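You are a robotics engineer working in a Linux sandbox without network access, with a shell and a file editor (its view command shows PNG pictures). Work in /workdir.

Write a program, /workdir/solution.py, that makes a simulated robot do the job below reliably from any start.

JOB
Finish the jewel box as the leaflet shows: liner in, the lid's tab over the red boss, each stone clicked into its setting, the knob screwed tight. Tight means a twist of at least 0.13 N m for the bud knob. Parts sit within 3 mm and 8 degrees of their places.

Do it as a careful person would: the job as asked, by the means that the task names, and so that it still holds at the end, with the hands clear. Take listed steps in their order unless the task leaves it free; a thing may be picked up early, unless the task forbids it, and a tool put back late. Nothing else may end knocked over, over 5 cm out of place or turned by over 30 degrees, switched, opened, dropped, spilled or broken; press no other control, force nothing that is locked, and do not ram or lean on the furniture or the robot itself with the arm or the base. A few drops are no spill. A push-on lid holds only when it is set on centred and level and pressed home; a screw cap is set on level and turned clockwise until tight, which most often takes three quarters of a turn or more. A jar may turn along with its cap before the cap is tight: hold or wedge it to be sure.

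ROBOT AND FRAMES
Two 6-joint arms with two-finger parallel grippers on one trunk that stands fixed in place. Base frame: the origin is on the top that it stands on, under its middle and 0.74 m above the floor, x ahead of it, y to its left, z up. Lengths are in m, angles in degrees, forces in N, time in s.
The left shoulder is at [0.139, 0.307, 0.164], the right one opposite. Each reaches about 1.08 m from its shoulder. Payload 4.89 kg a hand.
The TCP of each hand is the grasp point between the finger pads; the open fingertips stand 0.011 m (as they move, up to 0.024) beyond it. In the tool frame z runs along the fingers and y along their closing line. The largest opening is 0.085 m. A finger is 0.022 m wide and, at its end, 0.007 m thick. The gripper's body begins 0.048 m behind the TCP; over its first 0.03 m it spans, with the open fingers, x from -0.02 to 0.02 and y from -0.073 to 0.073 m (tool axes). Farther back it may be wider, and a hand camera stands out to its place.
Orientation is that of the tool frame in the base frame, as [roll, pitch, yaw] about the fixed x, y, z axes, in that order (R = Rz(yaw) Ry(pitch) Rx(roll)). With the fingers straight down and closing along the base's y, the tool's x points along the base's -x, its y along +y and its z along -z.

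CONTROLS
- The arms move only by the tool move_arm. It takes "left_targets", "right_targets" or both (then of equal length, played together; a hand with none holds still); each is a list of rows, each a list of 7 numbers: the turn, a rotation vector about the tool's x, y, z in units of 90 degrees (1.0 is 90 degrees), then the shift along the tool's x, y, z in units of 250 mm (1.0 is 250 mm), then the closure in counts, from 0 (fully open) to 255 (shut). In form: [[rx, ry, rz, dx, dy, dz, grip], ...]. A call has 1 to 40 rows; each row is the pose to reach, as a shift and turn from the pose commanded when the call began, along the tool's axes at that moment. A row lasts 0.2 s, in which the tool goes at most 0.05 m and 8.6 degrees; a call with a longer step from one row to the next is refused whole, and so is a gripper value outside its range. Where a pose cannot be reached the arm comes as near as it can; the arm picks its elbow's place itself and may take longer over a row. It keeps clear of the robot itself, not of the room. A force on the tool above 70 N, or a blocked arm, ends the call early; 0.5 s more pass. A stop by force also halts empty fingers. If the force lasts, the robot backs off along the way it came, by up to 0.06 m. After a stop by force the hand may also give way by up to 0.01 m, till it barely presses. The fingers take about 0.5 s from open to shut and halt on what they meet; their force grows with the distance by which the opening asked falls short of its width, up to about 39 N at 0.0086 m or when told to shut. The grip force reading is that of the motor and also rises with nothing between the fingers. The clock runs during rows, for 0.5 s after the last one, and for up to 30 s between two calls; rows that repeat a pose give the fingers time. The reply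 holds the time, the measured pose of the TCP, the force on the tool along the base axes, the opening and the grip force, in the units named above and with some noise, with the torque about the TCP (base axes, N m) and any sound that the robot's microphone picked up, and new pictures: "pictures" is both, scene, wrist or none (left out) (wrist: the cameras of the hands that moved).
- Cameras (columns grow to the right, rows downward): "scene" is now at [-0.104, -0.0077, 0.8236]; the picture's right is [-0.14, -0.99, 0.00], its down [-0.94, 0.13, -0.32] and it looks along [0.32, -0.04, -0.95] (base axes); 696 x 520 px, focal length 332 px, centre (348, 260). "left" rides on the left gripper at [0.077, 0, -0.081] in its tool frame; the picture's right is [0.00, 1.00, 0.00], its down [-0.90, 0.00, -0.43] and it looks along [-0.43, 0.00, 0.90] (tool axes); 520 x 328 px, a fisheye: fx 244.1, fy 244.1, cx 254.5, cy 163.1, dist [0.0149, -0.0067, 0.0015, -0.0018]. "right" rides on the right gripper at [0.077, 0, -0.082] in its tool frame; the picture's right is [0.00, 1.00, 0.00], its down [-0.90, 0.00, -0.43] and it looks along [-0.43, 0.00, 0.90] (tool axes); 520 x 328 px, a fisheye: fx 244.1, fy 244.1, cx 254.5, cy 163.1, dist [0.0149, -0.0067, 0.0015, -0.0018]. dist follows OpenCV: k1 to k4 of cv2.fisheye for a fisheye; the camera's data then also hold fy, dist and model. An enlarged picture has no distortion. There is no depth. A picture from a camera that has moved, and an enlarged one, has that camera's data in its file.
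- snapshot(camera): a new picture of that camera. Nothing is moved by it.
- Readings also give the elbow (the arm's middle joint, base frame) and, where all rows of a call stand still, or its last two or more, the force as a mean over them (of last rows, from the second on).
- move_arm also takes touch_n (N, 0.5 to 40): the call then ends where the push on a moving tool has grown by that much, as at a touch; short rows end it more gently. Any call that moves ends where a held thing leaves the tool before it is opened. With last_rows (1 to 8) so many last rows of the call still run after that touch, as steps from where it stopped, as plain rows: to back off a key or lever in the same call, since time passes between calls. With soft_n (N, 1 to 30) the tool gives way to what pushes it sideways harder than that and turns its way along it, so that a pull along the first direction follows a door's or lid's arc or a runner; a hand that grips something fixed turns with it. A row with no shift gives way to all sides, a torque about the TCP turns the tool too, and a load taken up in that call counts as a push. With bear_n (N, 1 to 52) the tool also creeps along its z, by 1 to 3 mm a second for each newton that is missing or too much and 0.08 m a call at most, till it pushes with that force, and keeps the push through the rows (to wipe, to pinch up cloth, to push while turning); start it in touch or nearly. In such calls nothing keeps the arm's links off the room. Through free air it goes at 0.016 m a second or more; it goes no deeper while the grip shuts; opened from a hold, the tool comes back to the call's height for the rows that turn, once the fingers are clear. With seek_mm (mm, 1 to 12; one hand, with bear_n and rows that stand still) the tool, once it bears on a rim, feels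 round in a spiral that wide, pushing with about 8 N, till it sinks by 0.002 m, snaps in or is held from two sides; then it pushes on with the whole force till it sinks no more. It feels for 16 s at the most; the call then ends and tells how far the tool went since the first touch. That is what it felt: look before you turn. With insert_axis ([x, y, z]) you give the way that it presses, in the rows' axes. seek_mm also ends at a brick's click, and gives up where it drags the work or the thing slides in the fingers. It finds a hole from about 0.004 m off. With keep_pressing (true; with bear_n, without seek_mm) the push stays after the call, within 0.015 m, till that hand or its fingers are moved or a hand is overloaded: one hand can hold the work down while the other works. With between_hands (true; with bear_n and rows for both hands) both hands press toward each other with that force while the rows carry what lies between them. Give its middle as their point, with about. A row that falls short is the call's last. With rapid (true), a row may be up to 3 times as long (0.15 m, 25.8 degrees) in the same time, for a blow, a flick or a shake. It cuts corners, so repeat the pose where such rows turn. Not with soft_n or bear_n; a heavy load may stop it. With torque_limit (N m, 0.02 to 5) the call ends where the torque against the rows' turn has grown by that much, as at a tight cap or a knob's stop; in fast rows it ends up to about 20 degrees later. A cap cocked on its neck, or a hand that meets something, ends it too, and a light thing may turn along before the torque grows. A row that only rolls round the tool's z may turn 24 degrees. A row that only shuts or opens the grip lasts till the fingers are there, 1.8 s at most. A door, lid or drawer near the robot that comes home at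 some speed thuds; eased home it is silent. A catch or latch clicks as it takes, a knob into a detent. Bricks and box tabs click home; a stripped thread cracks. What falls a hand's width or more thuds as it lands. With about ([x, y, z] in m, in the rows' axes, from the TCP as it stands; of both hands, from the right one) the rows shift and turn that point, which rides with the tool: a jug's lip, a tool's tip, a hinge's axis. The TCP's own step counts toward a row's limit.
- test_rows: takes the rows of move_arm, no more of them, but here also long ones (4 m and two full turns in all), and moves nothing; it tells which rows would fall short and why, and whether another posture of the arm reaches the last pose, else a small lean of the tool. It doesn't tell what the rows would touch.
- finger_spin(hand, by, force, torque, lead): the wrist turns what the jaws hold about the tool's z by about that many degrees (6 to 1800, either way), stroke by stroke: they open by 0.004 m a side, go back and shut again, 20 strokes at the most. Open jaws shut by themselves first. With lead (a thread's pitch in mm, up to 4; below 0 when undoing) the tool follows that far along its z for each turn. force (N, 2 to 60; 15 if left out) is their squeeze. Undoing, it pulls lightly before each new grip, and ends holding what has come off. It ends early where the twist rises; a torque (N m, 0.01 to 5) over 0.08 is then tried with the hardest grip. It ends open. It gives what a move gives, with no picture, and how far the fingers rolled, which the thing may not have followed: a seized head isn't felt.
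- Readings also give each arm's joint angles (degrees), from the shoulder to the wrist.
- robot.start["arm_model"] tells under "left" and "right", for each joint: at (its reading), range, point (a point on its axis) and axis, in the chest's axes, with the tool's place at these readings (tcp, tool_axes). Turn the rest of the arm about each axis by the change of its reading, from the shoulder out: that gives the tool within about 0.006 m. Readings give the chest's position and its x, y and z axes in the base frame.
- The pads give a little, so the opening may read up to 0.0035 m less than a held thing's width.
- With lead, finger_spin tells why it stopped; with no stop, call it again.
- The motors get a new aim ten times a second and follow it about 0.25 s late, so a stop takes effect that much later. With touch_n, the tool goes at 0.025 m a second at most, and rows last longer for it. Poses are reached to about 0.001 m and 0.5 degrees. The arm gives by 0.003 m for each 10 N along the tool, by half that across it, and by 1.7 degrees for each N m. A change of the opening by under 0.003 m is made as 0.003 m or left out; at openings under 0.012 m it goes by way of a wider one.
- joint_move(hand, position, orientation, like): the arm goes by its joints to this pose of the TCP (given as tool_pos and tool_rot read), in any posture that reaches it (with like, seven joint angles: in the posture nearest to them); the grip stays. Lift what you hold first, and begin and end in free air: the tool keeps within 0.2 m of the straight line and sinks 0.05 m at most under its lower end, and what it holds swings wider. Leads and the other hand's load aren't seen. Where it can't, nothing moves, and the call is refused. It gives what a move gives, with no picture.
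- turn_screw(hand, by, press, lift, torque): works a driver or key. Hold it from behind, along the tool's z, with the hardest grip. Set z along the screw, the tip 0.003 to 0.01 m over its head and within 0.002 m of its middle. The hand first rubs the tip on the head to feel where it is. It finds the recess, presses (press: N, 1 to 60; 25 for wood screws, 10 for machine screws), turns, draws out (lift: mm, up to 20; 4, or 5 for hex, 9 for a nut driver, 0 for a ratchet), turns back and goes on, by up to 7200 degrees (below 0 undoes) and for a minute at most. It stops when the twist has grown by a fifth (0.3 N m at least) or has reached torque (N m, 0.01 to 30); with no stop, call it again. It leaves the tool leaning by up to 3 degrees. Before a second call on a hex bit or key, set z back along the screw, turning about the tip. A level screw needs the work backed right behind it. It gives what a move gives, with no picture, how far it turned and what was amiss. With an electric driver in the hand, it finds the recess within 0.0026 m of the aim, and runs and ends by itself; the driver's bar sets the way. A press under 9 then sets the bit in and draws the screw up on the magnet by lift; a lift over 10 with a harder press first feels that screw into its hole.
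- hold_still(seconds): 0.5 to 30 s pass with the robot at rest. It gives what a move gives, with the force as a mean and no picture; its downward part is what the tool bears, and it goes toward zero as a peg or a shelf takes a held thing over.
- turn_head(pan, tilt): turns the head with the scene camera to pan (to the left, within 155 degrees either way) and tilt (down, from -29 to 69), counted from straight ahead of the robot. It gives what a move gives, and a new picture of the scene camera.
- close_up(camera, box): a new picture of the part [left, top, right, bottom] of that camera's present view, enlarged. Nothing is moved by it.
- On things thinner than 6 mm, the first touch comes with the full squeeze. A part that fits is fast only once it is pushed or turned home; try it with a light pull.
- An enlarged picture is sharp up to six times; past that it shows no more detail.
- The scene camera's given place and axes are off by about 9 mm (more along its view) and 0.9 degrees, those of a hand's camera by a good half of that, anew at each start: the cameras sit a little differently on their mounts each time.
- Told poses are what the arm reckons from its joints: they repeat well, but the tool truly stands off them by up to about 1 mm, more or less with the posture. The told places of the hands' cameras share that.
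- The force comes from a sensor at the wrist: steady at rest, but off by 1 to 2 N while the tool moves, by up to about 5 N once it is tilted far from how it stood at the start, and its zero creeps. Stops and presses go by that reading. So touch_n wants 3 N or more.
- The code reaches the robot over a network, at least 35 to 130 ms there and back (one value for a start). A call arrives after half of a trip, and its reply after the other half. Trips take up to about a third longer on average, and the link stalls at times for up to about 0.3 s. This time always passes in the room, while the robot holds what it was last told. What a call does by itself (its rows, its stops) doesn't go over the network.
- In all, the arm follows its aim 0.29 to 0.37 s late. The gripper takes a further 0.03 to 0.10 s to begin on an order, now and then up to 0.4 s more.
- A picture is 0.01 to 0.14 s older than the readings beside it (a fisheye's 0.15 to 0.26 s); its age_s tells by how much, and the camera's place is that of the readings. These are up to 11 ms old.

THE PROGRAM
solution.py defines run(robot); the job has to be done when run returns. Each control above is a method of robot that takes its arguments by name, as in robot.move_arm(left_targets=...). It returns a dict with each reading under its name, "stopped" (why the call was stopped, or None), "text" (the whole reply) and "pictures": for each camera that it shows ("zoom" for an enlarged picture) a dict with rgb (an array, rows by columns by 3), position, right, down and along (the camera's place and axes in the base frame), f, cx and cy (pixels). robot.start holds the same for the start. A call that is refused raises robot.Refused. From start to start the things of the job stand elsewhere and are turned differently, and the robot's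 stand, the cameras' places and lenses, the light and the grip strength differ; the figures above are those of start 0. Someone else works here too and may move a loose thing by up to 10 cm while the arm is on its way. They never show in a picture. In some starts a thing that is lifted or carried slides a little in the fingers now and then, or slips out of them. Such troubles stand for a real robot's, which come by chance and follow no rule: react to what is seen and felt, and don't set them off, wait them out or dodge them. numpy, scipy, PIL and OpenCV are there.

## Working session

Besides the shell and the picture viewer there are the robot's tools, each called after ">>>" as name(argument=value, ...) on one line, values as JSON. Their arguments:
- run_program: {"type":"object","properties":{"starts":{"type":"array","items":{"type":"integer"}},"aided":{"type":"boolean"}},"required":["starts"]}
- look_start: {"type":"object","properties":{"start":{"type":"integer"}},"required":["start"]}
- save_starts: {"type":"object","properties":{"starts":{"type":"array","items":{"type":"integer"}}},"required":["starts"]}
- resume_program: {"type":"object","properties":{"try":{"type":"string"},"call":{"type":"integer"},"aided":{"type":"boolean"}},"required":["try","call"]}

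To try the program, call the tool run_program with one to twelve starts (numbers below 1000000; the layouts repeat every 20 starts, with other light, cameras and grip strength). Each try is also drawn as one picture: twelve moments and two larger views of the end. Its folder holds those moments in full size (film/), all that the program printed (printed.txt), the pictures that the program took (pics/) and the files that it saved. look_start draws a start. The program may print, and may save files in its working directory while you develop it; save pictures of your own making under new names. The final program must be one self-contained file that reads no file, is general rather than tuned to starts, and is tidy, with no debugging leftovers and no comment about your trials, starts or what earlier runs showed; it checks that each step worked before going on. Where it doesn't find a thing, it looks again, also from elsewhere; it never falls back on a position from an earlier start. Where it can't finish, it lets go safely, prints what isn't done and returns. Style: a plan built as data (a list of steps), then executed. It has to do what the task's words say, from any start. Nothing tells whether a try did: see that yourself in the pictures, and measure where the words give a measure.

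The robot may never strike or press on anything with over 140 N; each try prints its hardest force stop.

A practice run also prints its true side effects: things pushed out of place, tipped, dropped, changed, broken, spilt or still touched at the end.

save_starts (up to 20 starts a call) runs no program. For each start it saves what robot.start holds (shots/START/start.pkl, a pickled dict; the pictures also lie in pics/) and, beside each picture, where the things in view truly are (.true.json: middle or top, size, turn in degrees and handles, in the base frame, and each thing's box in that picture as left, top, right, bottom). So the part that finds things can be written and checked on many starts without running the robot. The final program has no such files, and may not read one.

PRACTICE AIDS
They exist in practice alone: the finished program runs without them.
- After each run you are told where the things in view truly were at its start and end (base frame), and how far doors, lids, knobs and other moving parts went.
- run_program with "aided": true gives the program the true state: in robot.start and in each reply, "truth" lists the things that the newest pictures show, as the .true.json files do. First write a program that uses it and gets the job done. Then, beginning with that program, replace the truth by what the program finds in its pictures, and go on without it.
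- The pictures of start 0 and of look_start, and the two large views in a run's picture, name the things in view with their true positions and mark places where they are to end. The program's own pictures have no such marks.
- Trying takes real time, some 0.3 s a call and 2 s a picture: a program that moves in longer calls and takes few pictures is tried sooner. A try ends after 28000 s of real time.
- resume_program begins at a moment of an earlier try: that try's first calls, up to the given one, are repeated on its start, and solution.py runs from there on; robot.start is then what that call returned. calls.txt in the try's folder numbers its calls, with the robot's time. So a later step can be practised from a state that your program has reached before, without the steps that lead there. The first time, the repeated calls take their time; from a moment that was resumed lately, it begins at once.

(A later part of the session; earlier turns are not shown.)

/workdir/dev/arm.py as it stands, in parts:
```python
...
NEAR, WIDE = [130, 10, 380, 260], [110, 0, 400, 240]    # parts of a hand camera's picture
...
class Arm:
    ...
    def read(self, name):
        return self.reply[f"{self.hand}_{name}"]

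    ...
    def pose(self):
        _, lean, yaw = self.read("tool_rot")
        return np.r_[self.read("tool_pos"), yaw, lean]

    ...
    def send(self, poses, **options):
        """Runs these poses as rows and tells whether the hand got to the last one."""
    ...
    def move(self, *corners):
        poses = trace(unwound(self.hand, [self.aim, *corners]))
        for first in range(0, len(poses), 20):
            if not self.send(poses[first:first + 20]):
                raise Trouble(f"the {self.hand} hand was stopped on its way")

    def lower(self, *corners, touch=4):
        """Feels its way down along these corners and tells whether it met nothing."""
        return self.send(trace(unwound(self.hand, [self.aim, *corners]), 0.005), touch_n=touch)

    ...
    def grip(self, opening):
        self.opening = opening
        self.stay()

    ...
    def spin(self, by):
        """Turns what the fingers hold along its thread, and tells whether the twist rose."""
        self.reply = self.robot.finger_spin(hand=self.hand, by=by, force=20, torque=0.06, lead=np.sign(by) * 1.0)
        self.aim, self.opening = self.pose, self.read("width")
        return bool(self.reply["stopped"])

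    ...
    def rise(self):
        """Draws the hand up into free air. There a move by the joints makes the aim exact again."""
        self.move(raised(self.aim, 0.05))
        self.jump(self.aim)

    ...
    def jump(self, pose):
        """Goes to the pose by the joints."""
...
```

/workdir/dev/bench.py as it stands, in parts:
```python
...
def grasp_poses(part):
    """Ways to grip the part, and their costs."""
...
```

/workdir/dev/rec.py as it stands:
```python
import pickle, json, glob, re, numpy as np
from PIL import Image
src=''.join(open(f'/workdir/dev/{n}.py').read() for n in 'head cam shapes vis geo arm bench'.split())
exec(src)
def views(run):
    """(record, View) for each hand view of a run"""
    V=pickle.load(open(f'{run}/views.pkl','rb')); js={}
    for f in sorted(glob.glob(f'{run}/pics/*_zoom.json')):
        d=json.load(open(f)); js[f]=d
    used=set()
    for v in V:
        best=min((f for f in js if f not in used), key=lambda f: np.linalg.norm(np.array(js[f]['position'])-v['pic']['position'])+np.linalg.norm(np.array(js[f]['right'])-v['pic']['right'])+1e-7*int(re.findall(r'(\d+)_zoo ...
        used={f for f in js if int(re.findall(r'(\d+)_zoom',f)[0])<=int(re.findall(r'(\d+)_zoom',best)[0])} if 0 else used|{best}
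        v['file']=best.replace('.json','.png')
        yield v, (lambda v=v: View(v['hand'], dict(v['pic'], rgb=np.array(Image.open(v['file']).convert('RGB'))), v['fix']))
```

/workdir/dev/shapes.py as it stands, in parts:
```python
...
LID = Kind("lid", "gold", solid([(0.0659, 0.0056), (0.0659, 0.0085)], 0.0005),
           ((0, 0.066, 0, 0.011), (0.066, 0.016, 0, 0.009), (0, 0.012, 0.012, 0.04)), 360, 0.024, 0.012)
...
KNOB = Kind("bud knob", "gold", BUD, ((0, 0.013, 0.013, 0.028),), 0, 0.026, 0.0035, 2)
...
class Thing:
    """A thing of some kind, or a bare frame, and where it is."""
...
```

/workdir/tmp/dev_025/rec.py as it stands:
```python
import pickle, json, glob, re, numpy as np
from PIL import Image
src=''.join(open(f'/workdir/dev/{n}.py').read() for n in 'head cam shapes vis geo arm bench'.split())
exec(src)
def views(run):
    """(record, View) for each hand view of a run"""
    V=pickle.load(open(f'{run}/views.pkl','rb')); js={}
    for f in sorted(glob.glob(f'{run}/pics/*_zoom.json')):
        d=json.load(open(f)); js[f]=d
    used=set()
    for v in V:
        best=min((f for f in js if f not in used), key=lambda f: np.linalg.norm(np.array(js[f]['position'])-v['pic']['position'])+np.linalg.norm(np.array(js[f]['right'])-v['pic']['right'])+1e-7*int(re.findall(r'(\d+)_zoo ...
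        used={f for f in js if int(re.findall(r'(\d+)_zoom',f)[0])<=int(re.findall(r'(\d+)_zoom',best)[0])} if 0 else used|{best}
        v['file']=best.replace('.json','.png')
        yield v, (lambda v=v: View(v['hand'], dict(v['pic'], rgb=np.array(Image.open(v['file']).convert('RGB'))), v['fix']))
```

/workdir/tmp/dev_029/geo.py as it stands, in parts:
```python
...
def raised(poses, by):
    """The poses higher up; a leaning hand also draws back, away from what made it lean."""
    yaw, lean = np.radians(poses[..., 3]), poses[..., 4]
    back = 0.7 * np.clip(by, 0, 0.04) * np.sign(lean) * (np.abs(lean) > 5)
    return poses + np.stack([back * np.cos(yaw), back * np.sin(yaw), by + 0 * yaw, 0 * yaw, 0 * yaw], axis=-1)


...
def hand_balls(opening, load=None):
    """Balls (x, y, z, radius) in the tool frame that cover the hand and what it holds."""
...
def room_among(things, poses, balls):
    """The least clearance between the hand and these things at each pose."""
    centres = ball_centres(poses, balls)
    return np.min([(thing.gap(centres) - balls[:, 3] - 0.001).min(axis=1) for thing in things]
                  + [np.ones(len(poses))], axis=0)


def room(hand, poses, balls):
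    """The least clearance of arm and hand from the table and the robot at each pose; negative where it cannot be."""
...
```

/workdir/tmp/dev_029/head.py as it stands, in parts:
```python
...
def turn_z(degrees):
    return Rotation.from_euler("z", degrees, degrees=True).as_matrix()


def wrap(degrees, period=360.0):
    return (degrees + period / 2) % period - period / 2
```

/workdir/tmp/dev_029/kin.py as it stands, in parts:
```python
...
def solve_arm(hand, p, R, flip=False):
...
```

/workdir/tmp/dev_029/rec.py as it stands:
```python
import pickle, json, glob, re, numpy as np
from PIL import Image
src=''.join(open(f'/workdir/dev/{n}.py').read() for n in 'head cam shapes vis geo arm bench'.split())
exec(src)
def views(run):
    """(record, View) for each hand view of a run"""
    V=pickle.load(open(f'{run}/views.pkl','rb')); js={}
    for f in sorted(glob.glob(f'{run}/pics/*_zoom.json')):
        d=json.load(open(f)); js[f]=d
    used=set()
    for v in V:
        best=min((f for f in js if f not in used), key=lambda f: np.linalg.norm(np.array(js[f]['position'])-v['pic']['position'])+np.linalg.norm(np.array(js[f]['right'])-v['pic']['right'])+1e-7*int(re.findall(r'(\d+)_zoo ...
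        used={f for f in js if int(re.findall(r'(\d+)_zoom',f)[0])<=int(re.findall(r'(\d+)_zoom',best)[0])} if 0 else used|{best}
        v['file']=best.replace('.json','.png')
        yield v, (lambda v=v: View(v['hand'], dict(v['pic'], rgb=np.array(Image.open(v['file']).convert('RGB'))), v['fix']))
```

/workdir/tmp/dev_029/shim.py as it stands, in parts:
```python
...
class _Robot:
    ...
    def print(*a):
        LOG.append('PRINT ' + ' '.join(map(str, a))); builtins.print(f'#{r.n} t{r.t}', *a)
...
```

View /workdir/tmp/m.png

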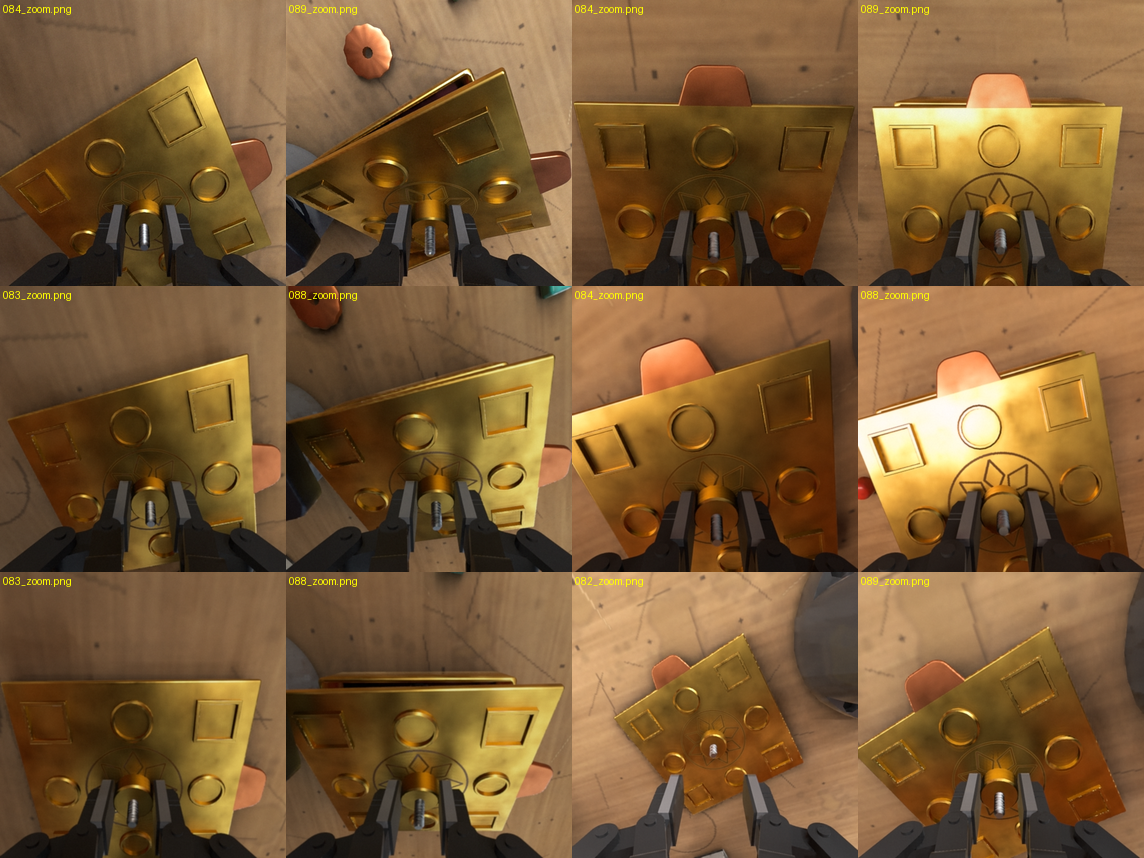

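```bash
cd /workdir && cat > tmp/ex.sh <<'EOF'
#!/bin/bash
# ex.sh run from to [width]
awk -v a=$2 -v b=$3 '/^#/{n=substr($1,2)+0} n>=a && n<=b' /workdir/runs/$1/log.txt | grep "^[<!P]\|touch_n\|bear_n\|finge \| test \|REFUSED" | grep -v "^< free_hand\|^< fetch\|^< do\|^< press_home\|^! [^:]*: .*(no)" | sed 's/the force on the tool changed by as much as was asked; the commanded p/TOUCH/;s/move_ //' | cut -c1-${4:-190}
EOF
chmod +x tmp/ex.sh; echo 21; tmp/ex.sh 031_start21 370 490; echo 27; tmp/ex.sh 031_start27 345 560 160
```

```text
21
< measure_part <lotus [-41.1, 93.0, 0.0] y86.0 c0.92> 
#378 l t428.6 8 {'touch_n': 4} [-0.0409, 0.0931, 0.0248] [-179.8, 0.1, 86.0] F[1.0, -0.4, 0.2] M0.02 w0.0473   e[0.2, 0.1, 0.0]
< pick True <lotus [-0.5, 0.1, 24.8] y-0.0 c0.74>
! measure_host: the lotus collar slipped out of the fingers
! put_in: the lotus collar slipped out of the fingers
PRINT To fit the lotus collar: the lotus collar slipped out of the fingers.
< survey  <lid [131.4, 2.2, 34.0] y0.0 c0.88> <turquoise [176.4, 47.3, 44.0] y0.0 c0.00> <turquoise [176.5, -42.7, 44.0] y0.0 c0.00> <turquoise [86.4, 47.2, 44.0] y0.0 c0.00> <turquoise [86.
< measure_host  <lid [132.4, 1.6, 34.0] y-0.1 c0.55>
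< find_host  <lid [132.4, 1.6, 34.0] y-0.1 c0.55>
< measure_part <lotus [-42.3, 92.2, 0.0] y86.4 c0.89> 
< inspect <lotus [-40.9, 91.6, 0.0] y86.4 c0.81> 
< measure_part <lotus [-40.9, 91.4, 0.0] y85.0 c0.88> 
#416 l t476.6 9 {'touch_n': 4} [-0.0408, 0.0914, 0.0252] [179.9, 0.0, 115.1] F[0.5, -0.7, -0.2] M0.01 w0.0469   e[0.1, -0.0, 0.4]
< pick True <lotus [-0.2, 0.5, 25.2] y30.1 c0.69>
#420 test left hand would fall short: row 8, 9, 10, 11, 12, 13, 14, 15, 16, 17, 18, 19, 20 (row 8: the arm would meet the robot's body; short by 0.008 m and 6.0 degrees; another posture of t
< measure_host  <lid [132.3, 1.7, 34.0] y-0.1 c0.47>
< check_load  <lotus [-0.9, -0.1, 25.2] y30.1 c0.61>
#428 l t489.6 9 {'touch_n': 3} [0.1326, 0.0018, 0.0974] [179.9, 0.1, -14.9] F[0.8, 0.0, -1.1] M0.01 w0.0333 TOUCH  e[-0.5, 0.5, 18.2]
#429 l t491.4 5 {'bear_n': 6} [0.1324, 0.0017, 0.0923] [179.8, 0.3, -14.9] F[-3.6, 0.3, 1.3] M0.01 w0.0333   e[-0.2, -0.1, -5.1]
#430 l t493.3 5 {'bear_n': 6} [0.1326, 0.0012, 0.0882] [179.8, 0.2, -14.9] F[-2.6, 0.2, 1.0] M0.02 w0.0333   e[0.2, -0.5, -4.1]
#432 l t512.6 5 {'bear_n': 6, 'seek_mm': 3} [0.1303, 0.0014, 0.0794] [180.0, -0.2, -14.4] F[2.2, -1.3, 5.5] M0.01 w0.0325  {'the left tool went since the first touch': [-0.0024, 0.0006, -0.0
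#433 l t529.5 5 {'bear_n': 6, 'seek_mm': 3} [0.1303, 0.0053, 0.0779] [179.9, 0.1, -16.8] F[-4.4, -2.7, 5.3] M0.03 w0.0325  {'the left tool went since the first touch': [-0.0001, 0.0036, -0.0
! press_home: the lotus collar did not go home
! put_in: the lotus collar did not go home
PRINT To fit the lotus collar: the lotus collar did not go home.
#437 l t535.1 9 {'touch_n': 4} [0.2629, -0.0375, 0.0233] [180.0, -0.2, -14.9] F[0.9, -0.1, 1.3] M0.03 w0.0325 TOUCH  e[2.1, 2.8, 13.1]
< set_down <lotus [262.2, -37.2, -0.0] y-45.0 c1.00> 
< measure_host  <lid [129.9, 4.6, 34.0] y-0.8 c0.54>
< find_host  <lid [129.9, 4.6, 34.0] y-0.8 c0.54>
< measure_part <lotus [262.7, -37.7, 0.0] y-37.9 c0.93> 
< inspect <lotus [263.9, -38.1, 0.0] y-37.9 c0.74> 
< measure_part <lotus [263.7, -38.0, 0.0] y-36.1 c0.66> 
#463 l t561.1 8 {'touch_n': 4} [0.2634, -0.0379, 0.0245] [-179.9, 0.1, 143.9] F[0.5, -0.4, 0.3] M0.02 w0.0465   e[-0.3, 0.1, -0.3]
< pick True <lotus [-0.9, -0.0, 24.6] y-180.0 c0.53>
< measure_host  <lid [129.9, 4.5, 34.0] y-0.8 c0.57>
< check_load  <lotus [-1.5, 0.0, 24.6] y-180.0 c0.60>
#474 l t575.6 9 {'touch_n': 3} [0.1309, 0.0042, 0.0815] [-179.9, 0.3, -15.9] F[0.6, 0.0, 0.5] M0.0 w0.0339 TOUCH  e[-0.4, 0.1, 2.9]
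#475 l t577.4 5 {'bear_n': 6} [0.1309, 0.0042, 0.0815] [-179.9, 0.3, -15.9] F[0.2, 1.1, 5.2] M0.0 w0.0339   e[0.0, 0.0, 0.0]
< put_in  
< measure_host  <lid [130.3, 4.7, 34.0] y-0.8 c0.55>
27
< measure_part <bud [-11.5, 301.4, -0.0] y47.0 c0.78> 
#349 r t385.9 8 {'touch_n': 4} [-0.0118, 0.3016, 0.0275] [179.9, -0.2, -104.8] F[0.0, 0.1, 0.4] M0.0 w0.0397   e[-0.3, 0.2, 0.3]
< pick True <bud [0.2, -0.0, 27.5] y-151.8 c0.66>
! measure_host: the bud knob slipped out of the fingers
! put_in: the bud knob slipped out of the fingers
PRINT To fit the bud knob: the bud knob slipped out of the fingers.
< survey  <lid [131.3, 1.9, 34.0] y-0.0 c0.88> <turquoise [176.3, 46.9, 44.0] y-0.0 c0.00> <turquoise [176.3, -43.1, 44.0] y-0.0 c0.00> <turquoise [86.3, 46.9, 
< measure_host  <lid [131.3, 1.8, 34.0] y0.0 c0.80>
< find_host  <lid [131.3, 1.8, 34.0] y0.0 c0.80>
< measure_part <bud/ [-43.4, 269.1, -0.0] y-153.6 c0.43> 
< inspect <bud/ [-42.6, 268.5, -0.0] y-153.3 c0.28> 
< measure_part <bud/ [-44.4, 268.7, -0.0] y-158.5 c0.45> 
#393 r t447.8 8 {'touch_n': 4} [-0.0447, 0.2688, 0.0271] [179.8, 0.0, -158.4] F[-0.2, 0.4, 0.2] M0.01 w0.04   e[-0.3, 0.1, -0.1]
< pick False <bud/ [1.1, 0.1, 27.0] y-0.7 c0.30>
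#399 r t455.2 9 {'touch_n': 4} [0.1213, 0.2203, 0.0264] [179.9, -0.1, -158.4] F[0.0, -0.3, 0.0] M0.01 w0.0256 TOUCH  e[0.2, 0.1, 14.4]
< set_down <bud/ [120.2, 220.0, -0.0] y-157.7 c1.00> 
< measure_part <bud/ [123.1, 220.2, -0.0] y-157.3 c0.44> 
< inspect <bud/ [123.3, 220.7, -0.0] y-156.0 c0.30> 
< measure_part <bud/ [123.4, 219.9, -0.0] y-159.9 c0.51> 
#421 r t477.3 8 {'touch_n': 4} [0.1231, 0.2199, 0.0274] [179.9, 0.0, 20.3] F[-0.3, 0.5, 0.4] M0.0 w0.0397   e[-0.3, -0.0, 0.2]
< pick False <bud/ [-0.3, 0.1, 27.3] y-177.9 c0.49>
#427 r t483.8 9 {'touch_n': 4} [0.1205, 0.2202, 0.0272] [179.9, 0.0, 20.3] F[-0.6, 0.2, -0.5] M-0.01 w0.025 TOUCH  e[0.4, -0.0, 14.9]
< set_down <bud/ [120.3, 220.0, -0.0] y-161.8 c1.00> 
< measure_part <bud/ [117.9, 224.8, -0.0] y-163.5 c0.46> 
< inspect <bud/ [118.0, 223.6, -0.0] y-140.8 c0.39> 
< measure_part <bud/ [118.0, 223.7, -0.0] y-143.9 c0.48> 
#449 r t505.1 8 {'touch_n': 4} [0.1181, 0.2235, 0.0272] [179.8, -0.1, -144.0] F[-0.1, 0.1, 0.4] M0.0 w0.04   e[0.1, -0.2, -0.0]
< pick False <bud/ [2.4, -0.2, 27.1] y-1.5 c0.42>
#455 r t511.8 9 {'touch_n': 4} [0.162, 0.2213, 0.0266] [179.8, -0.1, -143.9] F[0.0, -0.1, -0.3] M0.0 w0.0259 TOUCH  e[0.1, -0.3, 14.5]
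< set_down <bud/ [160.1, 219.7, -0.0] y-142.4 c1.00> 
< measure_part <bud/ [160.9, 222.4, -0.0] y-140.0 c0.47> 
< inspect <bud/ [161.3, 223.7, -0.0] y-139.3 c0.32> 
< measure_part <bud/ [160.6, 222.5, -0.0] y-141.5 c0.66> 
#477 r t535.6 10 {'touch_n': 4} [0.1561, 0.2187, 0.028] [-180.0, 25.1, -141.4] F[-1.2, 0.1, 0.3] M-0.04 w0.04   e[-0.2, -0.3, 0.3]
< pick False <bud [-11.5, 0.1, 22.2] y-0.2 c0.66>
#481 r t543.8 11 {'touch_n': 4} [0.1563, 0.2223, 0.0232] [179.7, -64.6, -171.6] F[3.3, -0.9, 0.9] M-0.1 w0.0256 TOUCH  e[1.2, 0.3, 18.4]
< set_down <bud [141.3, 220.3, 0.0] y-171.8 c1.00> 
< measure_part <bud [150.6, 216.7, -0.0] y15.4 c0.90> 
< inspect <bud [150.3, 216.8, -0.0] y15.4 c0.98> 
< measure_part <bud [150.5, 216.7, -0.0] y15.4 c0.99> 
#503 r t565.2 8 {'touch_n': 4} [0.151, 0.2169, 0.0272] [-179.9, 0.2, -45.1] F[-0.4, 0.1, 0.2] M0.01 w0.0397   e[0.5, 0.2, -0.0]
< pick True <bud [-0.1, -0.0, 27.1] y-60.5 c0.60>
< measure_host  <lid [131.4, 2.0, 34.0] y0.0 c0.80>
! check_load: the bud knob slid in the fingers
! put_in: the bud knob slid in the fingers
PRINT To fit the bud knob: the bud knob slid in the fingers.
#513 r t575.7 9 {'touch_n': 4} [0.1003, 0.1603, 0.0261] [179.9, 0.1, 0.0] F[-0.2, 0.2, -0.5] M-0.02 w0.0253 TOUCH  e[0.1, 0.3, 14.0]
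< set_down <bud [100.2, 160.3, -0.0] y60.5 c1.00> 
< measure_host  <lid [131.4, 1.9, 34.0] y0.0 c0.90>
< find_host  <lid [131.4, 1.9, 34.0] y0.0 c0.90>
< measure_part <bud [100.2, 160.2, -0.0] y60.5 c0.99> 
< inspect <bud [100.3, 160.3, -0.0] y60.5 c0.96> 
< measure_part <bud [100.4, 160.5, -0.0] y60.2 c0.91> 
#539 r t600.1 9 {'touch_n': 4} [0.1005, 0.1604, 0.0272] [179.9, 0.0, -119.8] F[-0.4, -0.1, -0.2] M-0.01 w0.04   e[0.1, -0.1, -0.0]
< pick True <bud [0.3, -0.0, 27.1] y-180.0 c0.64>
< measure_host  <lid [131.1, 1.6, 34.0] y-0.0 c0.78>
< check_load  <bud [0.7, 0.5, 27.1] y-180.0 c0.51>
#549 r t611.4 6 {'touch_n': 3} [0.1304, 0.0016, 0.0977] [-179.9, 0.0, -0.1] F[0.1, 0.2, 0.9] M0.0 w0.0259 TOUCH  e[0.1, -0.5, 3.0]
#550 r t613.1 5 {'bear_n': 4} [0.1304, 0.0018, 0.0977] [180.0, 0.0, -0.1] F[-0.8, -3.3, 3.5] M-0.02 w0.0259   e[0.0, 0.2, 0.0]
#552 finge r t673.5 0 {'by': 1800, 'force': 20, 'torque': 0.06, 'lead': np.float64(1.0)} [0.1302, 0.0009, 0.0944] [179.6, -0.2, 90.6] F[0.1, 0.2, -0.4] M-0.01 w
#553 finge r t739.5 0 {'by': 1800, 'force': 20, 'torque': 0.06, 'lead': np.float64(1.0)} [0.1304, 0.0001, 0.091] [179.6, 0.2, 90.9] F[-0.3, 0.0, -0.4] M-0.02 w0
#554 finge r t776.8 0 {'by': 1800, 'force': 20, 'torque': 0.06, 'lead': np.float64(1.0)} [0.1308, 0.0011, 0.0899] [-179.7, 0.3, -141.1] F[0.0, -0.4, -0.4] M0.0 
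< screw_down  
< put_in  
< measure_host  <lid [130.6, 0.5, 34.0] y-0.0 c0.89>
```

```bash
cd /workdir && cat > tmp/t5.py <<'EOF'
import sys; sys.path.insert(0,'/workdir/dev')
from rec import *
for at,yaw in (((0.1234,0.2199),-159.9),((0.118,0.2237),-143.9),((0.1606,0.2225),-141.5),((0.120,0.22),-157.7)):
    part=Thing(KNOB.tipped,np.r_[at,0],turn_z(yaw))
    poses,costs=grasp_poses(part)
    i=np.flatnonzero(costs<100)
    balls=np.vstack([hand_balls(w) for w in (0.04,0.026)])
    things=[Thing(LID,np.array([0.131,0.002,0.034]),np.eye(3))]
    print(poses[i].round(3),room_among(things,poses[i],balls),[[room(h,raised(poses[i],s*0.04),balls).round(3) for s in (0,.5,1)] for h in ('left','right')], solve_arm('right',poses[i])[0].round(), solve_arm('left',poses[i])[0].round())
EOF
python3 tmp/t5.py; awk '/^#/{n=substr($1,2)+0} n>=410 && n<=421' runs/031_start27/log.txt | cut -c1-150; for s in 26 27 30; do grep "finge \|bear_n': 5" runs/031_start$s/log.txt | cut -c1-30,50-230 | awk 'NR>2 && (NR<6 || NR%4==0)'; done
```

```text
[[ 1.180e-01  2.180e-01  2.800e-02 -1.599e+02  2.500e+01]] [0.08374136] [[array([-1.]), array([-1.]), array([-1.])], [array([0.014]), array([0.007]), array([0.001])]] [[ 81.  33. 105. 152. 112.  58.]] [[ 65. -15. 163. 150. 115.  85.]]
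[[ 1.140e-01  2.200e-01  2.800e-02 -1.439e+02  2.500e+01]] [0.07675592] [[array([-1.]), array([-1.]), array([-1.])], [array([-0.001]), array([-0.011]), array([-0.02])]] [[ 80.  32. 109. 160. 107.  41.]] [[ 66. -14. 159. 139. 114. 103.]]
[[ 1.560e-01  2.190e-01  2.800e-02 -1.415e+02  2.500e+01]] [0.0635443] [[array([-1.]), array([-1.]), array([-1.])], [array([0.022]), array([0.013]), array([0.005])]] [[ 75.  32. 110. 163. 105.  34.]] [[ 56. -11. 159. 145. 115.  95.]]
[[ 1.150e-01  2.180e-01  2.800e-02 -1.577e+02  2.500e+01]] [0.08332189] [[array([-1.]), array([-1.]), array([-1.])], [array([0.01]), array([0.003]), array([-0.004])]] [[ 81.  33. 106. 153. 111.  56.]] [[ 66. -15. 162. 148. 115.  88.]]
#410 picture
#412 move_ r t468.2 8  [0.1193, 0.2238, 0.0671] [179.9, -0.1, -37.3] F[-0.3, 0.1, -0.1] M0.0 w0.0595   e[0.2, 0.6, -0.1]
#413 move_ r t469.3 2  [0.1194, 0.2239, 0.0671] [179.9, -0.1, -37.4] F[-0.1, -0.1, -0.1] M-0.01 w0.0595   e[0.3, 0.7, -0.1]
#414 picture
< inspect <bud/ [123.3, 220.7, -0.0] y-156.0 c0.30> 
#416 move_ r t472.3 8  [0.1237, 0.2207, 0.0671] [179.9, 0.0, 24.0] F[-0.7, 0.3, 0.2] M-0.01 w0.0397   e[0.4, -0.0, -0.1]
#417 move_ r t473.5 2  [0.1235, 0.2208, 0.0671] [179.9, 0.0, 24.0] F[-0.6, 0.2, 0.4] M-0.01 w0.0397   e[0.2, 0.1, -0.1]
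#418 picture
> measure_part <bud/ [123.3, 220.7, -0.0] y-156.0 c0.30> 
< measure_part <bud/ [123.4, 219.9, -0.0] y-159.9 c0.51> 
#420 move_ r t475.0 1  [0.1233, 0.2198, 0.0674] [179.9, 0.0, 20.3] F[-0.2, 0.3, 0.1] M-0.02 w0.0397   e[-0.1, -0.1, 0.2]
#421 move_ r t477.3 8 {'touch_n': 4} [0.1231, 0.2199, 0.0274] [179.9, 0.0, 20.3] F[-0.3, 0.5, 0.4] M0.0 w0.0397   e[-0.3, -0.0, 0.2]
#445 finge r t605.3 0 {'by': 1torque': 0.06, 'lead': np.float64(1.0)} [0.1279, -0.0542, 0.0915] [-179.4, 0.3, 178.1] F[-0.2, 0.2, 0.7] M-0.03 w0.0379 the twist at the wrist rose to the torque asked for {'fingers
#460 move_ r t625.4 3 {'bear_n45, 0.0944] [-179.9, -0.3, 42.1] F[0.1, -0.6, 4.1] M0.09 w0.0256   e[0.3, 0.0, 0.1]
#461 move_ r t626.7 3 {'bear_n45, 0.0944] [-179.9, -0.3, 39.1] F[-0.2, -1.3, 7.0] M0.11 w0.0256   e[0.3, 0.0, 0.1]
#464 move_ r t630.4 3 {'bear_n542, 0.0941] [180.0, -0.2, 30.2] F[-0.5, -1.3, 7.0] M0.19 w0.0252   e[0.6, 0.3, -0.2]
#468 move_ r t635.4 3 {'bear_n542, 0.0936] [180.0, -0.2, 18.5] F[0.0, -0.3, 3.1] M0.2 w0.0256   e[0.6, 0.3, -0.7]
#472 move_ r t640.3 3 {'bear_n41, 0.0928] [179.9, 0.1, 6.3] F[-0.1, -1.5, 7.5] M0.13 w0.026   e[0.3, 0.4, -1.5]
#476 move_ r t645.3 3 {'bear_n542, 0.0922] [179.8, 0.1, -6.0] F[-0.4, -0.3, 3.9] M0.03 w0.0252   e[0.5, 0.3, -2.1]
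#480 move_ r t650.3 3 {'bear_n42, 0.0914] [179.8, 0.1, -17.5] F[0.0, -1.0, 4.3] M0.23 w0.0256   e[0.3, 0.3, -2.9]
#554 finge r t776.8 0 {'by': 1torque': 0.06, 'lead': np.float64(1.0)} [0.1308, 0.0011, 0.0899] [-179.7, 0.3, -141.1] F[0.0, -0.4, -0.4] M0.0 w0.039 the twist at the wrist rose to the torque asked for {'fingers r
#568 move_ r t796.2 3 {'bear_n06, 0.0942] [180.0, -0.1, 42.0] F[-1.4, -1.9, 5.1] M0.01 w0.0253   e[0.2, 0.1, -0.0]
#569 move_ r t797.6 3 {'bear_n09, 0.0941] [180.0, -0.2, 38.9] F[-0.8, -1.1, 5.0] M0.04 w0.0253   e[0.5, 0.4, -0.1]
#572 move_ r t801.6 3 {'bear_n7, 0.0936] [180.0, -0.3, 30.3] F[-0.9, -2.0, 5.3] M0.1 w0.0253   e[0.4, 0.2, -0.6]
#576 move_ r t807.0 3 {'bear_n06, 0.0934] [-179.7, -0.3, 18.3] F[0.9, 0.0, 4.7] M0.22 w0.0256   e[0.1, 0.1, -0.8]
#580 move_ r t812.5 3 {'bear_n, 0.0926] [-179.8, 0.0, 6.5] F[-1.6, -1.9, 4.8] M0.18 w0.0256   e[0.4, 0.5, -1.6]
#584 move_ r t817.9 3 {'bear_n09, 0.0917] [-179.9, -0.2, -5.6] F[0.8, -2.7, 4.9] M0.11 w0.0259   e[0.2, 0.4, -2.5]
#599 move_ r t838.2 3 {'bear_n08, 0.0936] [179.8, 0.0, 39.2] F[-0.8, -1.7, 4.8] M0.11 w0.0259   e[0.5, 0.3, -0.6]
#603 move_ r t843.6 3 {'bear_n07, 0.0928] [179.9, -0.1, 26.9] F[2.3, -2.6, 4.1] M-0.01 w0.0253   e[0.6, 0.2, -1.4]
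#607 move_ r t849.0 3 {'bear_n1, 0.092] [180.0, -0.1, 15.2] F[-0.5, -1.9, 4.3] M0.19 w0.0256   e[0.5, 0.5, -2.2]
#430 finge r t638.8 0 {'by': 1torque': 0.06, 'lead': np.float64(1.0)} [0.1308, -0.0488, 0.0921] [-180.0, -0.5, -121.6] F[-0.1, 0.3, -0.4] M0.0 w0.0396 the twist at the wrist rose to the torque asked for {'finger
#444 move_ r t657.6 3 {'bear_n49, 0.0941] [179.9, 0.1, 41.9] F[-1.2, -1.5, 5.1] M0.07 w0.0257   e[-0.2, 0.2, -0.2]
#445 move_ r t658.9 3 {'bear_n49, 0.0941] [179.8, 0.1, 39.0] F[-0.7, -0.5, 2.8] M0.04 w0.0257   e[-0.2, 0.2, -0.2]
#448 move_ r t662.9 3 {'bear_n491, 0.0941] [179.8, 0.1, 29.8] F[-0.6, -0.5, 2.9] M0.03 w0.0257   e[-0.1, 0.1, -0.2]
#452 move_ r t668.2 3 {'bear_n492, 0.0941] [179.8, 0.1, 17.9] F[-0.5, -0.6, 2.7] M0.05 w0.0257   e[-0.1, -0.0, -0.2]
#456 move_ r t673.5 3 {'bear_n2, 0.094] [179.8, 0.0, 6.0] F[-0.4, -1.2, 3.0] M0.04 w0.0257   e[-0.0, -0.0, -0.3]
#460 move_ r t678.8 3 {'bear_n3, 0.094] [179.8, 0.0, -5.7] F[-0.7, -1.0, 2.9] M0.06 w0.0257   e[-0.0, -0.1, -0.3]
#464 move_ r t684.0 3 {'bear_n4, 0.094] [179.8, 0.0, -17.8] F[-0.4, -0.6, 3.0] M0.07 w0.0257   e[-0.0, -0.2, -0.3]
#468 move_ r t689.4 3 {'bear_n493, 0.0939] [179.9, 0.0, -29.9] F[-0.1, 0.0, 2.6] M0.07 w0.0252   e[0.1, -0.1, -0.4]
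```

```bash
cd /workdir && grep "finge " runs/031_start30/log.txt | cut -c1-330; cat > dev/x_tight.py <<'EOF'

def run(robot):
    hand = 'right'
    arm = Arm(robot, hand)
    arm.opening = 0.04
    def truth(tag):
        rep = robot.close_up(camera=hand, box=NEAR)
        print(tag, [(t['name'][:10], t['centre'][2], t['yaw'], t['tilt']) for t in rep['truth'] if t['name'] in ('bud knob', 'lotus collar', 'jewel box lid')])
    truth('before')
    arm.spin(1800); print(arm.reply['fingers rolled'], arm.reply['text'][-400:].replace('\n', ' | ')); truth('spun')
    robot.hold_still(seconds=2); truth('later')
    arm.opening = 0.04
    arm.rise()
    home = np.r_[arm.aim[:2], 0.094, 45, 0]
    arm.move(raised(home, 0.04)); arm.lower(home)
    for stroke in range(4):
        arm.grip(0); ms = []
        for turn in range(3, 91, 3):
            arm.send(np.array([home - [0, 0, 0, turn, 0]] * 3))
            ms.append(arm.read('moment')[2])
            if np.mean(ms[-2:]) > 0.22: break
        print(ms, arm.read('finger_force')); truth('held')
        arm.grip(0.04); arm.move(home); truth('after')
EOF
cat dev/head.py dev/cam.py dev/shapes.py dev/vis.py dev/geo.py dev/arm.py dev/x_tight.py > solution.py
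```

```text
#428 finge r t539.0 0 {'by': 1800, 'force': 20, 'torque': 0.06, 'lead': np.float64(1.0)} [0.1296, -0.0477, 0.0965] [179.6, 0.3, 90.4] F[-0.1, 0.1, -0.7] M0.0 w0.0393  {'fingers rolled': 990.0, 'strokes': 6}
#429 finge r t603.3 0 {'by': 1800, 'force': 20, 'torque': 0.06, 'lead': np.float64(1.0)} [0.1298, -0.049, 0.0933] [-179.2, 0.4, 91.2] F[-0.1, 0.3, -0.3] M0.02 w0.0393  {'fingers rolled': 900.0, 'strokes': 6}
#430 finge r t638.8 0 {'by': 1800, 'force': 20, 'torque': 0.06, 'lead': np.float64(1.0)} [0.1308, -0.0488, 0.0921] [-180.0, -0.5, -121.6] F[-0.1, 0.3, -0.4] M0.0 w0.0396 the twist at the wrist rose to the torque asked for {'fingers rolled': 256.0, 'strokes': 4}
```

>>> resume_program(try="031_start30", call=429, aided=true)

```text
start 30: the program ran to its end; ended at 731 s after 76 calls; force stops 0; side effects: none; picture: runs/032_start30/film.png
truly, at the start (base frame, m): velvet liner middle [0.22, -0.277, 0.013], turned 89.0 degrees; jewel box lid middle [0.004, -0.234, 0.02], turned 60.0 degrees; lotus collar middle [0.093, 0.099, 0.004], turned 94.0 degrees; square turquoise stone middle [0.157, 0.068, 0.007], turned 110.0 degrees; square turquoise stone middle [0.214, 0.075, 0.007], turned 117.0 degrees; square turquoise stone middle [0.258, 0.064, 0.007], turned 145.0 degrees; square turquoise stone middle [0.105, 0.293, 0.007], turned 111.0 degrees; round coral stone middle [0.185, 0.167, 0.008], turned 111.0 degrees; round coral stone middle [0.041, 0.159, 0.008], turned 112.0 degrees; round lapis stone middle [0.294, 0.247, 0.008], turned 64.0 degrees; bud knob middle [-0.006, 0.227, 0.014], turned 91.0 degrees
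truly, at the end (base frame, m): jewel box lid middle [0.138, -0.05, 0.054], turned 87.0 degrees; lotus collar middle [0.13, -0.05, 0.061], turned 45.0 degrees; square turquoise stone middle [0.088, -0.002, 0.052], turned -3.0 degrees; square turquoise stone middle [0.172, -0.097, 0.052], turned 87.0 degrees; square turquoise stone middle [0.178, -0.007, 0.052], turned -3.0 degrees; square turquoise stone middle [0.082, -0.091, 0.052], turned 176.0 degrees; round coral stone middle [0.085, -0.046, 0.052], turned 107.0 degrees; round coral stone middle [0.175, -0.052, 0.052], turned 107.0 degrees; round lapis stone middle [0.133, -0.004, 0.052], turned 113.0 degrees; round lapis stone middle [0.127, -0.094, 0.052], turned 60.0 degrees; bud knob middle [0.13, -0.049, 0.079], turned -103.0 degrees; jewel box middle [0.131, -0.049, 0.02], turned 87.0 degrees; leaflet middle [-0.217, -0.045, 0.133], turned 90.0 degrees
before [('jewel box ', 0.054, 90.0, 0), ('lotus coll', 0.061, 32.0, 0), ('bud knob', 0.08, 178.0, 0)]
262.0 ht_moment: [-0.02, -0.01, 0.03] | right_width: 0.0393 | right_finger_force: 0.0 | right_joint angles: [58.4, -6.1, 0.0, 136.0, 129.4, 90.0, 5.4] | right_elbow: [0.03, -0.4549, 0.5869] | chest position: [-0.0, -0.0, 0.1638] | chest axes: [[1.0, 0.0, 0.0], [0.0, 1.0, 0.0], [0.0, 0.0, 1.0]] | head pan, tilt: [-14.6, 65.0] | fingers rolled: 262.0 | strokes: 4 | stopped: the twist at the wrist rose to the torque asked for
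spun [('jewel box ', 0.054, 90.0, 0), ('lotus coll', 0.061, 32.0, 0), ('bud knob', 0.079, -87.0, 0)]
later [('jewel box ', 0.054, 90.0, 0), ('lotus coll', 0.061, 32.0, 0), ('bud knob', 0.079, -87.0, 0)]
[0.04, 0.05, 0.06, 0.03, 0.05, 0.04, 0.04, 0.06, 0.06, 0.06, 0.04, 0.04, 0.03, 0.04, 0.04, 0.03, 0.04, 0.06, 0.05, 0.05, 0.05, 0.07, 0.02, 0.03, 0.02, 0.05, 0.03, 0.03, 0.03, 0.04] 24.7
held [('jewel box ', 0.054, 87.0, 0), ('lotus coll', 0.061, 47.0, 0), ('bud knob', 0.079, -65.0, 0)]
after [('jewel box ', 0.054, 87.0, 0), ('lotus coll', 0.061, 47.0, 0), ('bud knob', 0.079, -65.0, 0)]
[0.04, 0.04, 0.04, 0.05, 0.03, 0.06, 0.06, 0.08, 0.1, 0.12, 0.16, 0.2, 0.27] 25.2
held [('jewel box ', 0.054, 87.0, 0), ('lotus coll', 0.061, 45.0, 0), ('bud knob', 0.079, -102.0, 0)]
after [('jewel box ', 0.054, 87.0, 0), ('lotus coll', 0.061, 45.0, 0), ('bud knob', 0.079, -102.0, 0)]
[0.22, 0.27] 25.2
held [('jewel box ', 0.054, 87.0, 0), ('lotus coll', 0.061, 45.0, 0), ('bud knob', 0.079, -103.0, 0)]
after [('jewel box ', 0.054, 87.0, 0), ('lotus coll', 0.061, 45.0, 0), ('bud knob', 0.079, -103.0, 0)]
[0.28] 25.2
held [('jewel box ', 0.054, 87.0, 0), ('lotus coll', 0.061, 45.0, 0), ('bud knob', 0.079, -103.0, 0)]
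after [('jewel box ', 0.054, 87.0, 0), ('lotus coll', 0.061, 45.0, 0), ('bud knob', 0.079, -103.0, 0)]
```

```bash
cd /workdir && cat > dev/x_tight.py <<'EOF'

def run(robot):
    hand = 'right'
    arm = Arm(robot, hand)
    arm.opening = 0.04
    def truth(tag):
        rep = robot.close_up(camera=hand, box=NEAR)
        print(tag, arm.pose.round(4), arm.read('width'), arm.read('ft_force'), arm.read('moment')[2], arm.read('joint angles')[-1], [(t['name'][:5], t['centre'], t['yaw']) for t in rep['truth'] if t['name'] in ('bud knob', 'lotus collar', 'jewel box lid')])
    arm.spin(1800); truth('spun')
    arm.opening = 0.04
    arm.move(raised(arm.aim, 0.05)); truth('up')
    arm.jump(arm.aim); truth('jumped')
    home = np.r_[arm.aim[:2], 0.094, 45, 0]
    arm.move(raised(home, 0.04)); truth('over'); arm.lower(home); truth('down')
    arm.grip(0); truth('gripped')
    for turn in range(3, 10, 3):
        arm.send(np.array([home - [0, 0, 0, turn, 0]] * 3)); truth(turn)
EOF
cat dev/head.py dev/cam.py dev/shapes.py dev/vis.py dev/geo.py dev/arm.py dev/x_tight.py > solution.py
```

```text
(no output)
```

>>> resume_program(try="031_start30", call=429, aided=true)

```text
start 30: the program ran to its end; ended at 655 s after 19 calls; force stops 0; side effects: jb knob is still touched; picture: runs/033_start30/film.png
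truly, at the start (base frame, m): velvet liner middle [0.22, -0.277, 0.013], turned 89.0 degrees; jewel box lid middle [0.004, -0.234, 0.02], turned 60.0 degrees; lotus collar middle [0.093, 0.099, 0.004], turned 94.0 degrees; square turquoise stone middle [0.157, 0.068, 0.007], turned 110.0 degrees; square turquoise stone middle [0.214, 0.075, 0.007], turned 117.0 degrees; square turquoise stone middle [0.258, 0.064, 0.007], turned 145.0 degrees; square turquoise stone middle [0.105, 0.293, 0.007], turned 111.0 degrees; round coral stone middle [0.185, 0.167, 0.008], turned 111.0 degrees; round coral stone middle [0.041, 0.159, 0.008], turned 112.0 degrees; round lapis stone middle [0.294, 0.247, 0.008], turned 64.0 degrees; bud knob middle [-0.006, 0.227, 0.014], turned 91.0 degrees
truly, at the end (base frame, m): jewel box lid middle [0.138, -0.049, 0.054], turned 89.0 degrees; lotus collar middle [0.13, -0.049, 0.061], turned 31.0 degrees; square turquoise stone middle [0.086, -0.004, 0.052], turned 0.0 degrees; square turquoise stone middle [0.174, -0.095, 0.052], turned 89.0 degrees; square turquoise stone middle [0.176, -0.005, 0.052], turned 0.0 degrees; square turquoise stone middle [0.084, -0.094, 0.052], turned 179.0 degrees; round coral stone middle [0.085, -0.049, 0.052], turned 109.0 degrees; round coral stone middle [0.175, -0.05, 0.052], turned 110.0 degrees; round lapis stone middle [0.131, -0.004, 0.052], turned 116.0 degrees; round lapis stone middle [0.129, -0.094, 0.052], turned 63.0 degrees; bud knob middle [0.13, -0.049, 0.079], turned -99.0 degrees; jewel box middle [0.131, -0.049, 0.02], turned 90.0 degrees; leaflet middle [-0.217, -0.045, 0.133], turned 90.0 degrees
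spun [ 1.296e-01 -4.960e-02  9.210e-02 -1.184e+02 -7.000e-01] 0.0399 [-0.1, 0.1, -0.4] 0.04 -3.1 [('jewel', [0.138, -0.05, 0.054], 90.0), ('lotus', [0.13, -0.049, 0.061], 32.0), ('bud k', [0.13, -0.05, 0.079], -98.0)]
up [ 1.297e-01 -4.950e-02  1.420e-01 -1.184e+02 -6.000e-01] 0.0399 [0.0, 0.4, -0.2] 0.02 -3.1 [('jewel', [0.138, -0.05, 0.054], 90.0), ('lotus', [0.13, -0.049, 0.061], 32.0), ('bud k', [0.13, -0.05, 0.079], -98.0)]
jumped [ 1.297e-01 -4.940e-02  1.418e-01 -1.184e+02 -7.000e-01] 0.0399 [-0.4, 0.4, -0.3] 0.02 -3.1 [('jewel', [0.138, -0.05, 0.054], 90.0), ('lotus', [0.13, -0.049, 0.061], 32.0), ('bud k', [0.13, -0.05, 0.079], -98.0)]
over [ 0.1297 -0.0496  0.1336 45.1    -0.1   ] 0.0399 [0.2, -0.1, 0.4] 0.05 -166.5 [('jewel', [0.138, -0.05, 0.054], 90.0), ('lotus', [0.13, -0.049, 0.061], 32.0), ('bud k', [0.13, -0.05, 0.079], -98.0)]
down [ 0.1298 -0.0494  0.0939 45.     -0.1   ] 0.0399 [0.1, 0.1, 0.2] 0.03 -166.5 [('jewel', [0.138, -0.05, 0.054], 90.0), ('lotus', [0.13, -0.049, 0.061], 32.0), ('bud k', [0.13, -0.05, 0.079], -98.0)]
gripped [ 0.1298 -0.0493  0.0939 45.     -0.1   ] 0.0257 [-0.3, 0.2, 0.7] 0.01 -166.5 [('jewel', [0.138, -0.05, 0.054], 90.0), ('lotus', [0.13, -0.049, 0.061], 32.0), ('bud k', [0.13, -0.05, 0.079], -98.0)]
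3 [ 0.1298 -0.0491  0.0939 42.3    -0.2   ] 0.0257 [0.6, 1.9, 0.1] 0.22 -163.7 [('jewel', [0.138, -0.049, 0.054], 89.0), ('lotus', [0.13, -0.049, 0.061], 31.0), ('bud k', [0.13, -0.049, 0.079], -99.0)]
6 [ 0.1297 -0.0492  0.0939 39.6    -0.1   ] 0.026 [-0.9, -0.4, -0.4] 0.25 -161.1 [('jewel', [0.138, -0.049, 0.054], 89.0), ('lotus', [0.13, -0.049, 0.061], 31.0), ('bud k', [0.13, -0.049, 0.079], -99.0)]
9 [ 0.1297 -0.0491  0.0939 36.3    -0.1   ] 0.026 [0.0, 0.1, 0.5] 0.14 -157.7 [('jewel', [0.138, -0.049, 0.054], 89.0), ('lotus', [0.13, -0.049, 0.061], 31.0), ('bud k', [0.13, -0.049, 0.079], -99.0)]
```

```bash
cd /workdir && python3 - <<'EOF'
s=open('dev/x_tight.py').read()
s=s.replace("    arm.spin(1800); truth('spun')\n","    truth('before')\n    arm.spin(1800); truth('spun')\n    robot.hold_still(seconds=2); truth('later')\n").replace("range(3, 10, 3)","range(3, 16, 3)").replace("(t['name'][:5], t['centre'], t['yaw'])","(t['name'][:5], t['yaw'])").replace("arm.pose.round(4)","arm.pose.round(4).tolist()")
open('dev/x_tight.py','w').write(s)
EOF
cat dev/head.py dev/cam.py dev/shapes.py dev/vis.py dev/geo.py dev/arm.py dev/x_tight.py > solution.py; cat runs/032_start30/calls.txt | sed -n '428,442p'
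```

```text
428 539.0 s finger_spin
429 603.3 s finger_spin
430 603.3 s close_up
431 639.4 s finger_spin
432 639.4 s close_up
433 641.9 s hold_still
434 642.0 s close_up
435 643.1 s move_arm
436 644.0 s joint_move
437 648.8 s move_arm
438 649.9 s move_arm
439 652.4 s move_arm
440 653.7 s move_arm
441 655.1 s move_arm
442 656.4 s move_arm
```

>>> resume_program(try="031_start30", call=429, aided=true)

```text
start 30: the program ran to its end; ended at 661 s after 26 calls; force stops 0; side effects: jb knob is still touched; picture: runs/034_start30/film.png
truly, at the start (base frame, m): velvet liner middle [0.22, -0.277, 0.013], turned 89.0 degrees; jewel box lid middle [0.004, -0.234, 0.02], turned 60.0 degrees; lotus collar middle [0.093, 0.099, 0.004], turned 94.0 degrees; square turquoise stone middle [0.157, 0.068, 0.007], turned 110.0 degrees; square turquoise stone middle [0.214, 0.075, 0.007], turned 117.0 degrees; square turquoise stone middle [0.258, 0.064, 0.007], turned 145.0 degrees; square turquoise stone middle [0.105, 0.293, 0.007], turned 111.0 degrees; round coral stone middle [0.185, 0.167, 0.008], turned 111.0 degrees; round coral stone middle [0.041, 0.159, 0.008], turned 112.0 degrees; round lapis stone middle [0.294, 0.247, 0.008], turned 64.0 degrees; bud knob middle [-0.006, 0.227, 0.014], turned 91.0 degrees
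truly, at the end (base frame, m): jewel box lid middle [0.138, -0.05, 0.054], turned 89.0 degrees; lotus collar middle [0.129, -0.05, 0.061], turned 57.0 degrees; square turquoise stone middle [0.086, -0.004, 0.052], turned -1.0 degrees; square turquoise stone middle [0.174, -0.096, 0.052], turned 89.0 degrees; square turquoise stone middle [0.176, -0.006, 0.052], turned -1.0 degrees; square turquoise stone middle [0.084, -0.094, 0.052], turned 179.0 degrees; round coral stone middle [0.085, -0.049, 0.052], turned 109.0 degrees; round coral stone middle [0.175, -0.051, 0.052], turned 109.0 degrees; round lapis stone middle [0.131, -0.005, 0.052], turned 115.0 degrees; round lapis stone middle [0.129, -0.095, 0.052], turned 63.0 degrees; bud knob middle [0.13, -0.05, 0.079], turned -44.0 degrees; jewel box middle [0.132, -0.05, 0.02], turned 89.0 degrees; leaflet middle [-0.217, -0.045, 0.133], turned 90.0 degrees
before [0.1301, -0.049, 0.0933, 91.2, 0.4] 0.0393 [-0.1, 0.3, -0.3] 0.02 147.0 [('jewel', 90.0), ('lotus', 32.0), ('bud k', 178.0)]
spun [0.1307, -0.0496, 0.0919, -127.0, -0.5] 0.0393 [0.0, 0.3, -0.5] 0.03 5.5 [('jewel', 89.0), ('lotus', 57.0), ('bud k', -30.0)]
later [0.1307, -0.0496, 0.0919, -127.0, -0.5] 0.0393 [0.0, 0.3, -0.5] 0.03 5.5 [('jewel', 89.0), ('lotus', 57.0), ('bud k', -30.0)]
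up [0.1303, -0.0496, 0.1421, -127.0, -0.4] 0.0393 [-0.3, 0.3, -0.8] 0.03 5.5 [('jewel', 89.0), ('lotus', 57.0), ('bud k', -30.0)]
jumped [0.1303, -0.0496, 0.1421, -127.0, -0.5] 0.0393 [-0.1, 0.2, -1.0] 0.01 5.5 [('jewel', 89.0), ('lotus', 57.0), ('bud k', -30.0)]
over [0.1302, -0.0496, 0.1339, 45.1, 0.1] 0.0393 [0.0, -0.1, -0.1] 0.01 -166.6 [('jewel', 89.0), ('lotus', 57.0), ('bud k', -30.0)]
down [0.1304, -0.0492, 0.094, 45.0, 0.1] 0.0393 [0.0, -0.1, 0.1] 0.03 -166.6 [('jewel', 89.0), ('lotus', 57.0), ('bud k', -30.0)]
gripped [0.1304, -0.0493, 0.094, 45.0, 0.1] 0.0248 [0.1, -0.7, 0.1] 0.04 -166.6 [('jewel', 89.0), ('lotus', 57.0), ('bud k', -29.0)]
3 [0.1304, -0.0493, 0.094, 41.9, 0.1] 0.0248 [-0.1, 0.2, 0.2] 0.04 -163.5 [('jewel', 89.0), ('lotus', 57.0), ('bud k', -33.0)]
6 [0.1304, -0.0493, 0.094, 39.0, 0.1] 0.0248 [0.1, 0.2, 0.0] 0.05 -160.5 [('jewel', 89.0), ('lotus', 57.0), ('bud k', -35.0)]
9 [0.1304, -0.0493, 0.0939, 35.9, 0.1] 0.0248 [0.0, 0.3, 0.1] 0.05 -157.5 [('jewel', 89.0), ('lotus', 57.0), ('bud k', -39.0)]
12 [0.1304, -0.0493, 0.0939, 33.0, 0.1] 0.0248 [-0.2, 0.0, 0.5] 0.04 -154.5 [('jewel', 89.0), ('lotus', 57.0), ('bud k', -41.0)]
15 [0.1304, -0.0494, 0.0939, 30.2, 0.1] 0.0248 [0.3, 0.2, 0.1] 0.05 -151.8 [('jewel', 89.0), ('lotus', 57.0), ('bud k', -44.0)]
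```

```bash
cd /workdir && cat > dev/x_tight.py <<'EOF'

def run(robot):
    hand = 'right'
    arm = Arm(robot, hand)
    arm.opening = 0.04
    def truth():
        rep = robot.close_up(camera=hand, box=NEAR)
        d = {t['name']: t['yaw'] for t in rep['truth']}
        return f"{wrap(d['bud knob'] - d['jewel box lid']):.0f}/{wrap(d['lotus collar'] - d['jewel box lid']):.0f}/{d['jewel box lid']:.0f}"
    xy = arm.aim[:2]
    for cycle in range(10):
        out = []
        arm.spin(1800); out.append('spun ' + truth())
        arm.opening = 0.04
        arm.rise(); xy = arm.aim[:2]
        home = np.r_[xy, 0.094, 45, 0]
        arm.move(raised(home, 0.04)); arm.lower(home); out.append('down ' + truth())
        for stroke in range(3):
            arm.grip(0); ms = []; out.append('grip ' + truth())
            for turn in range(3, 91, 3):
                arm.send(np.array([home - [0, 0, 0, turn, 0]] * 3))
                ms.append(arm.read('moment')[2])
                if np.mean(ms[-2:]) > 0.22 or max(ms) > 0.24: break
            out.append(f'{len(ms)}:{max(ms)} held ' + truth())
            arm.grip(0.04); out.append('open ' + truth()); arm.move(home)
            if max(ms) > 0.2: break
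        robot.hold_still(seconds=10); out.append('later ' + truth())
        print(' | '.join(out))
        arm.grip(0); arm.move(home + [0, 0, 0, 60, 0]); arm.grip(0.04); arm.move(home - [0, 0, 0.002, 0, 0])
EOF
cat dev/head.py dev/cam.py dev/shapes.py dev/vis.py dev/geo.py dev/arm.py dev/x_tight.py > solution.py
```

```text
(no output)
```

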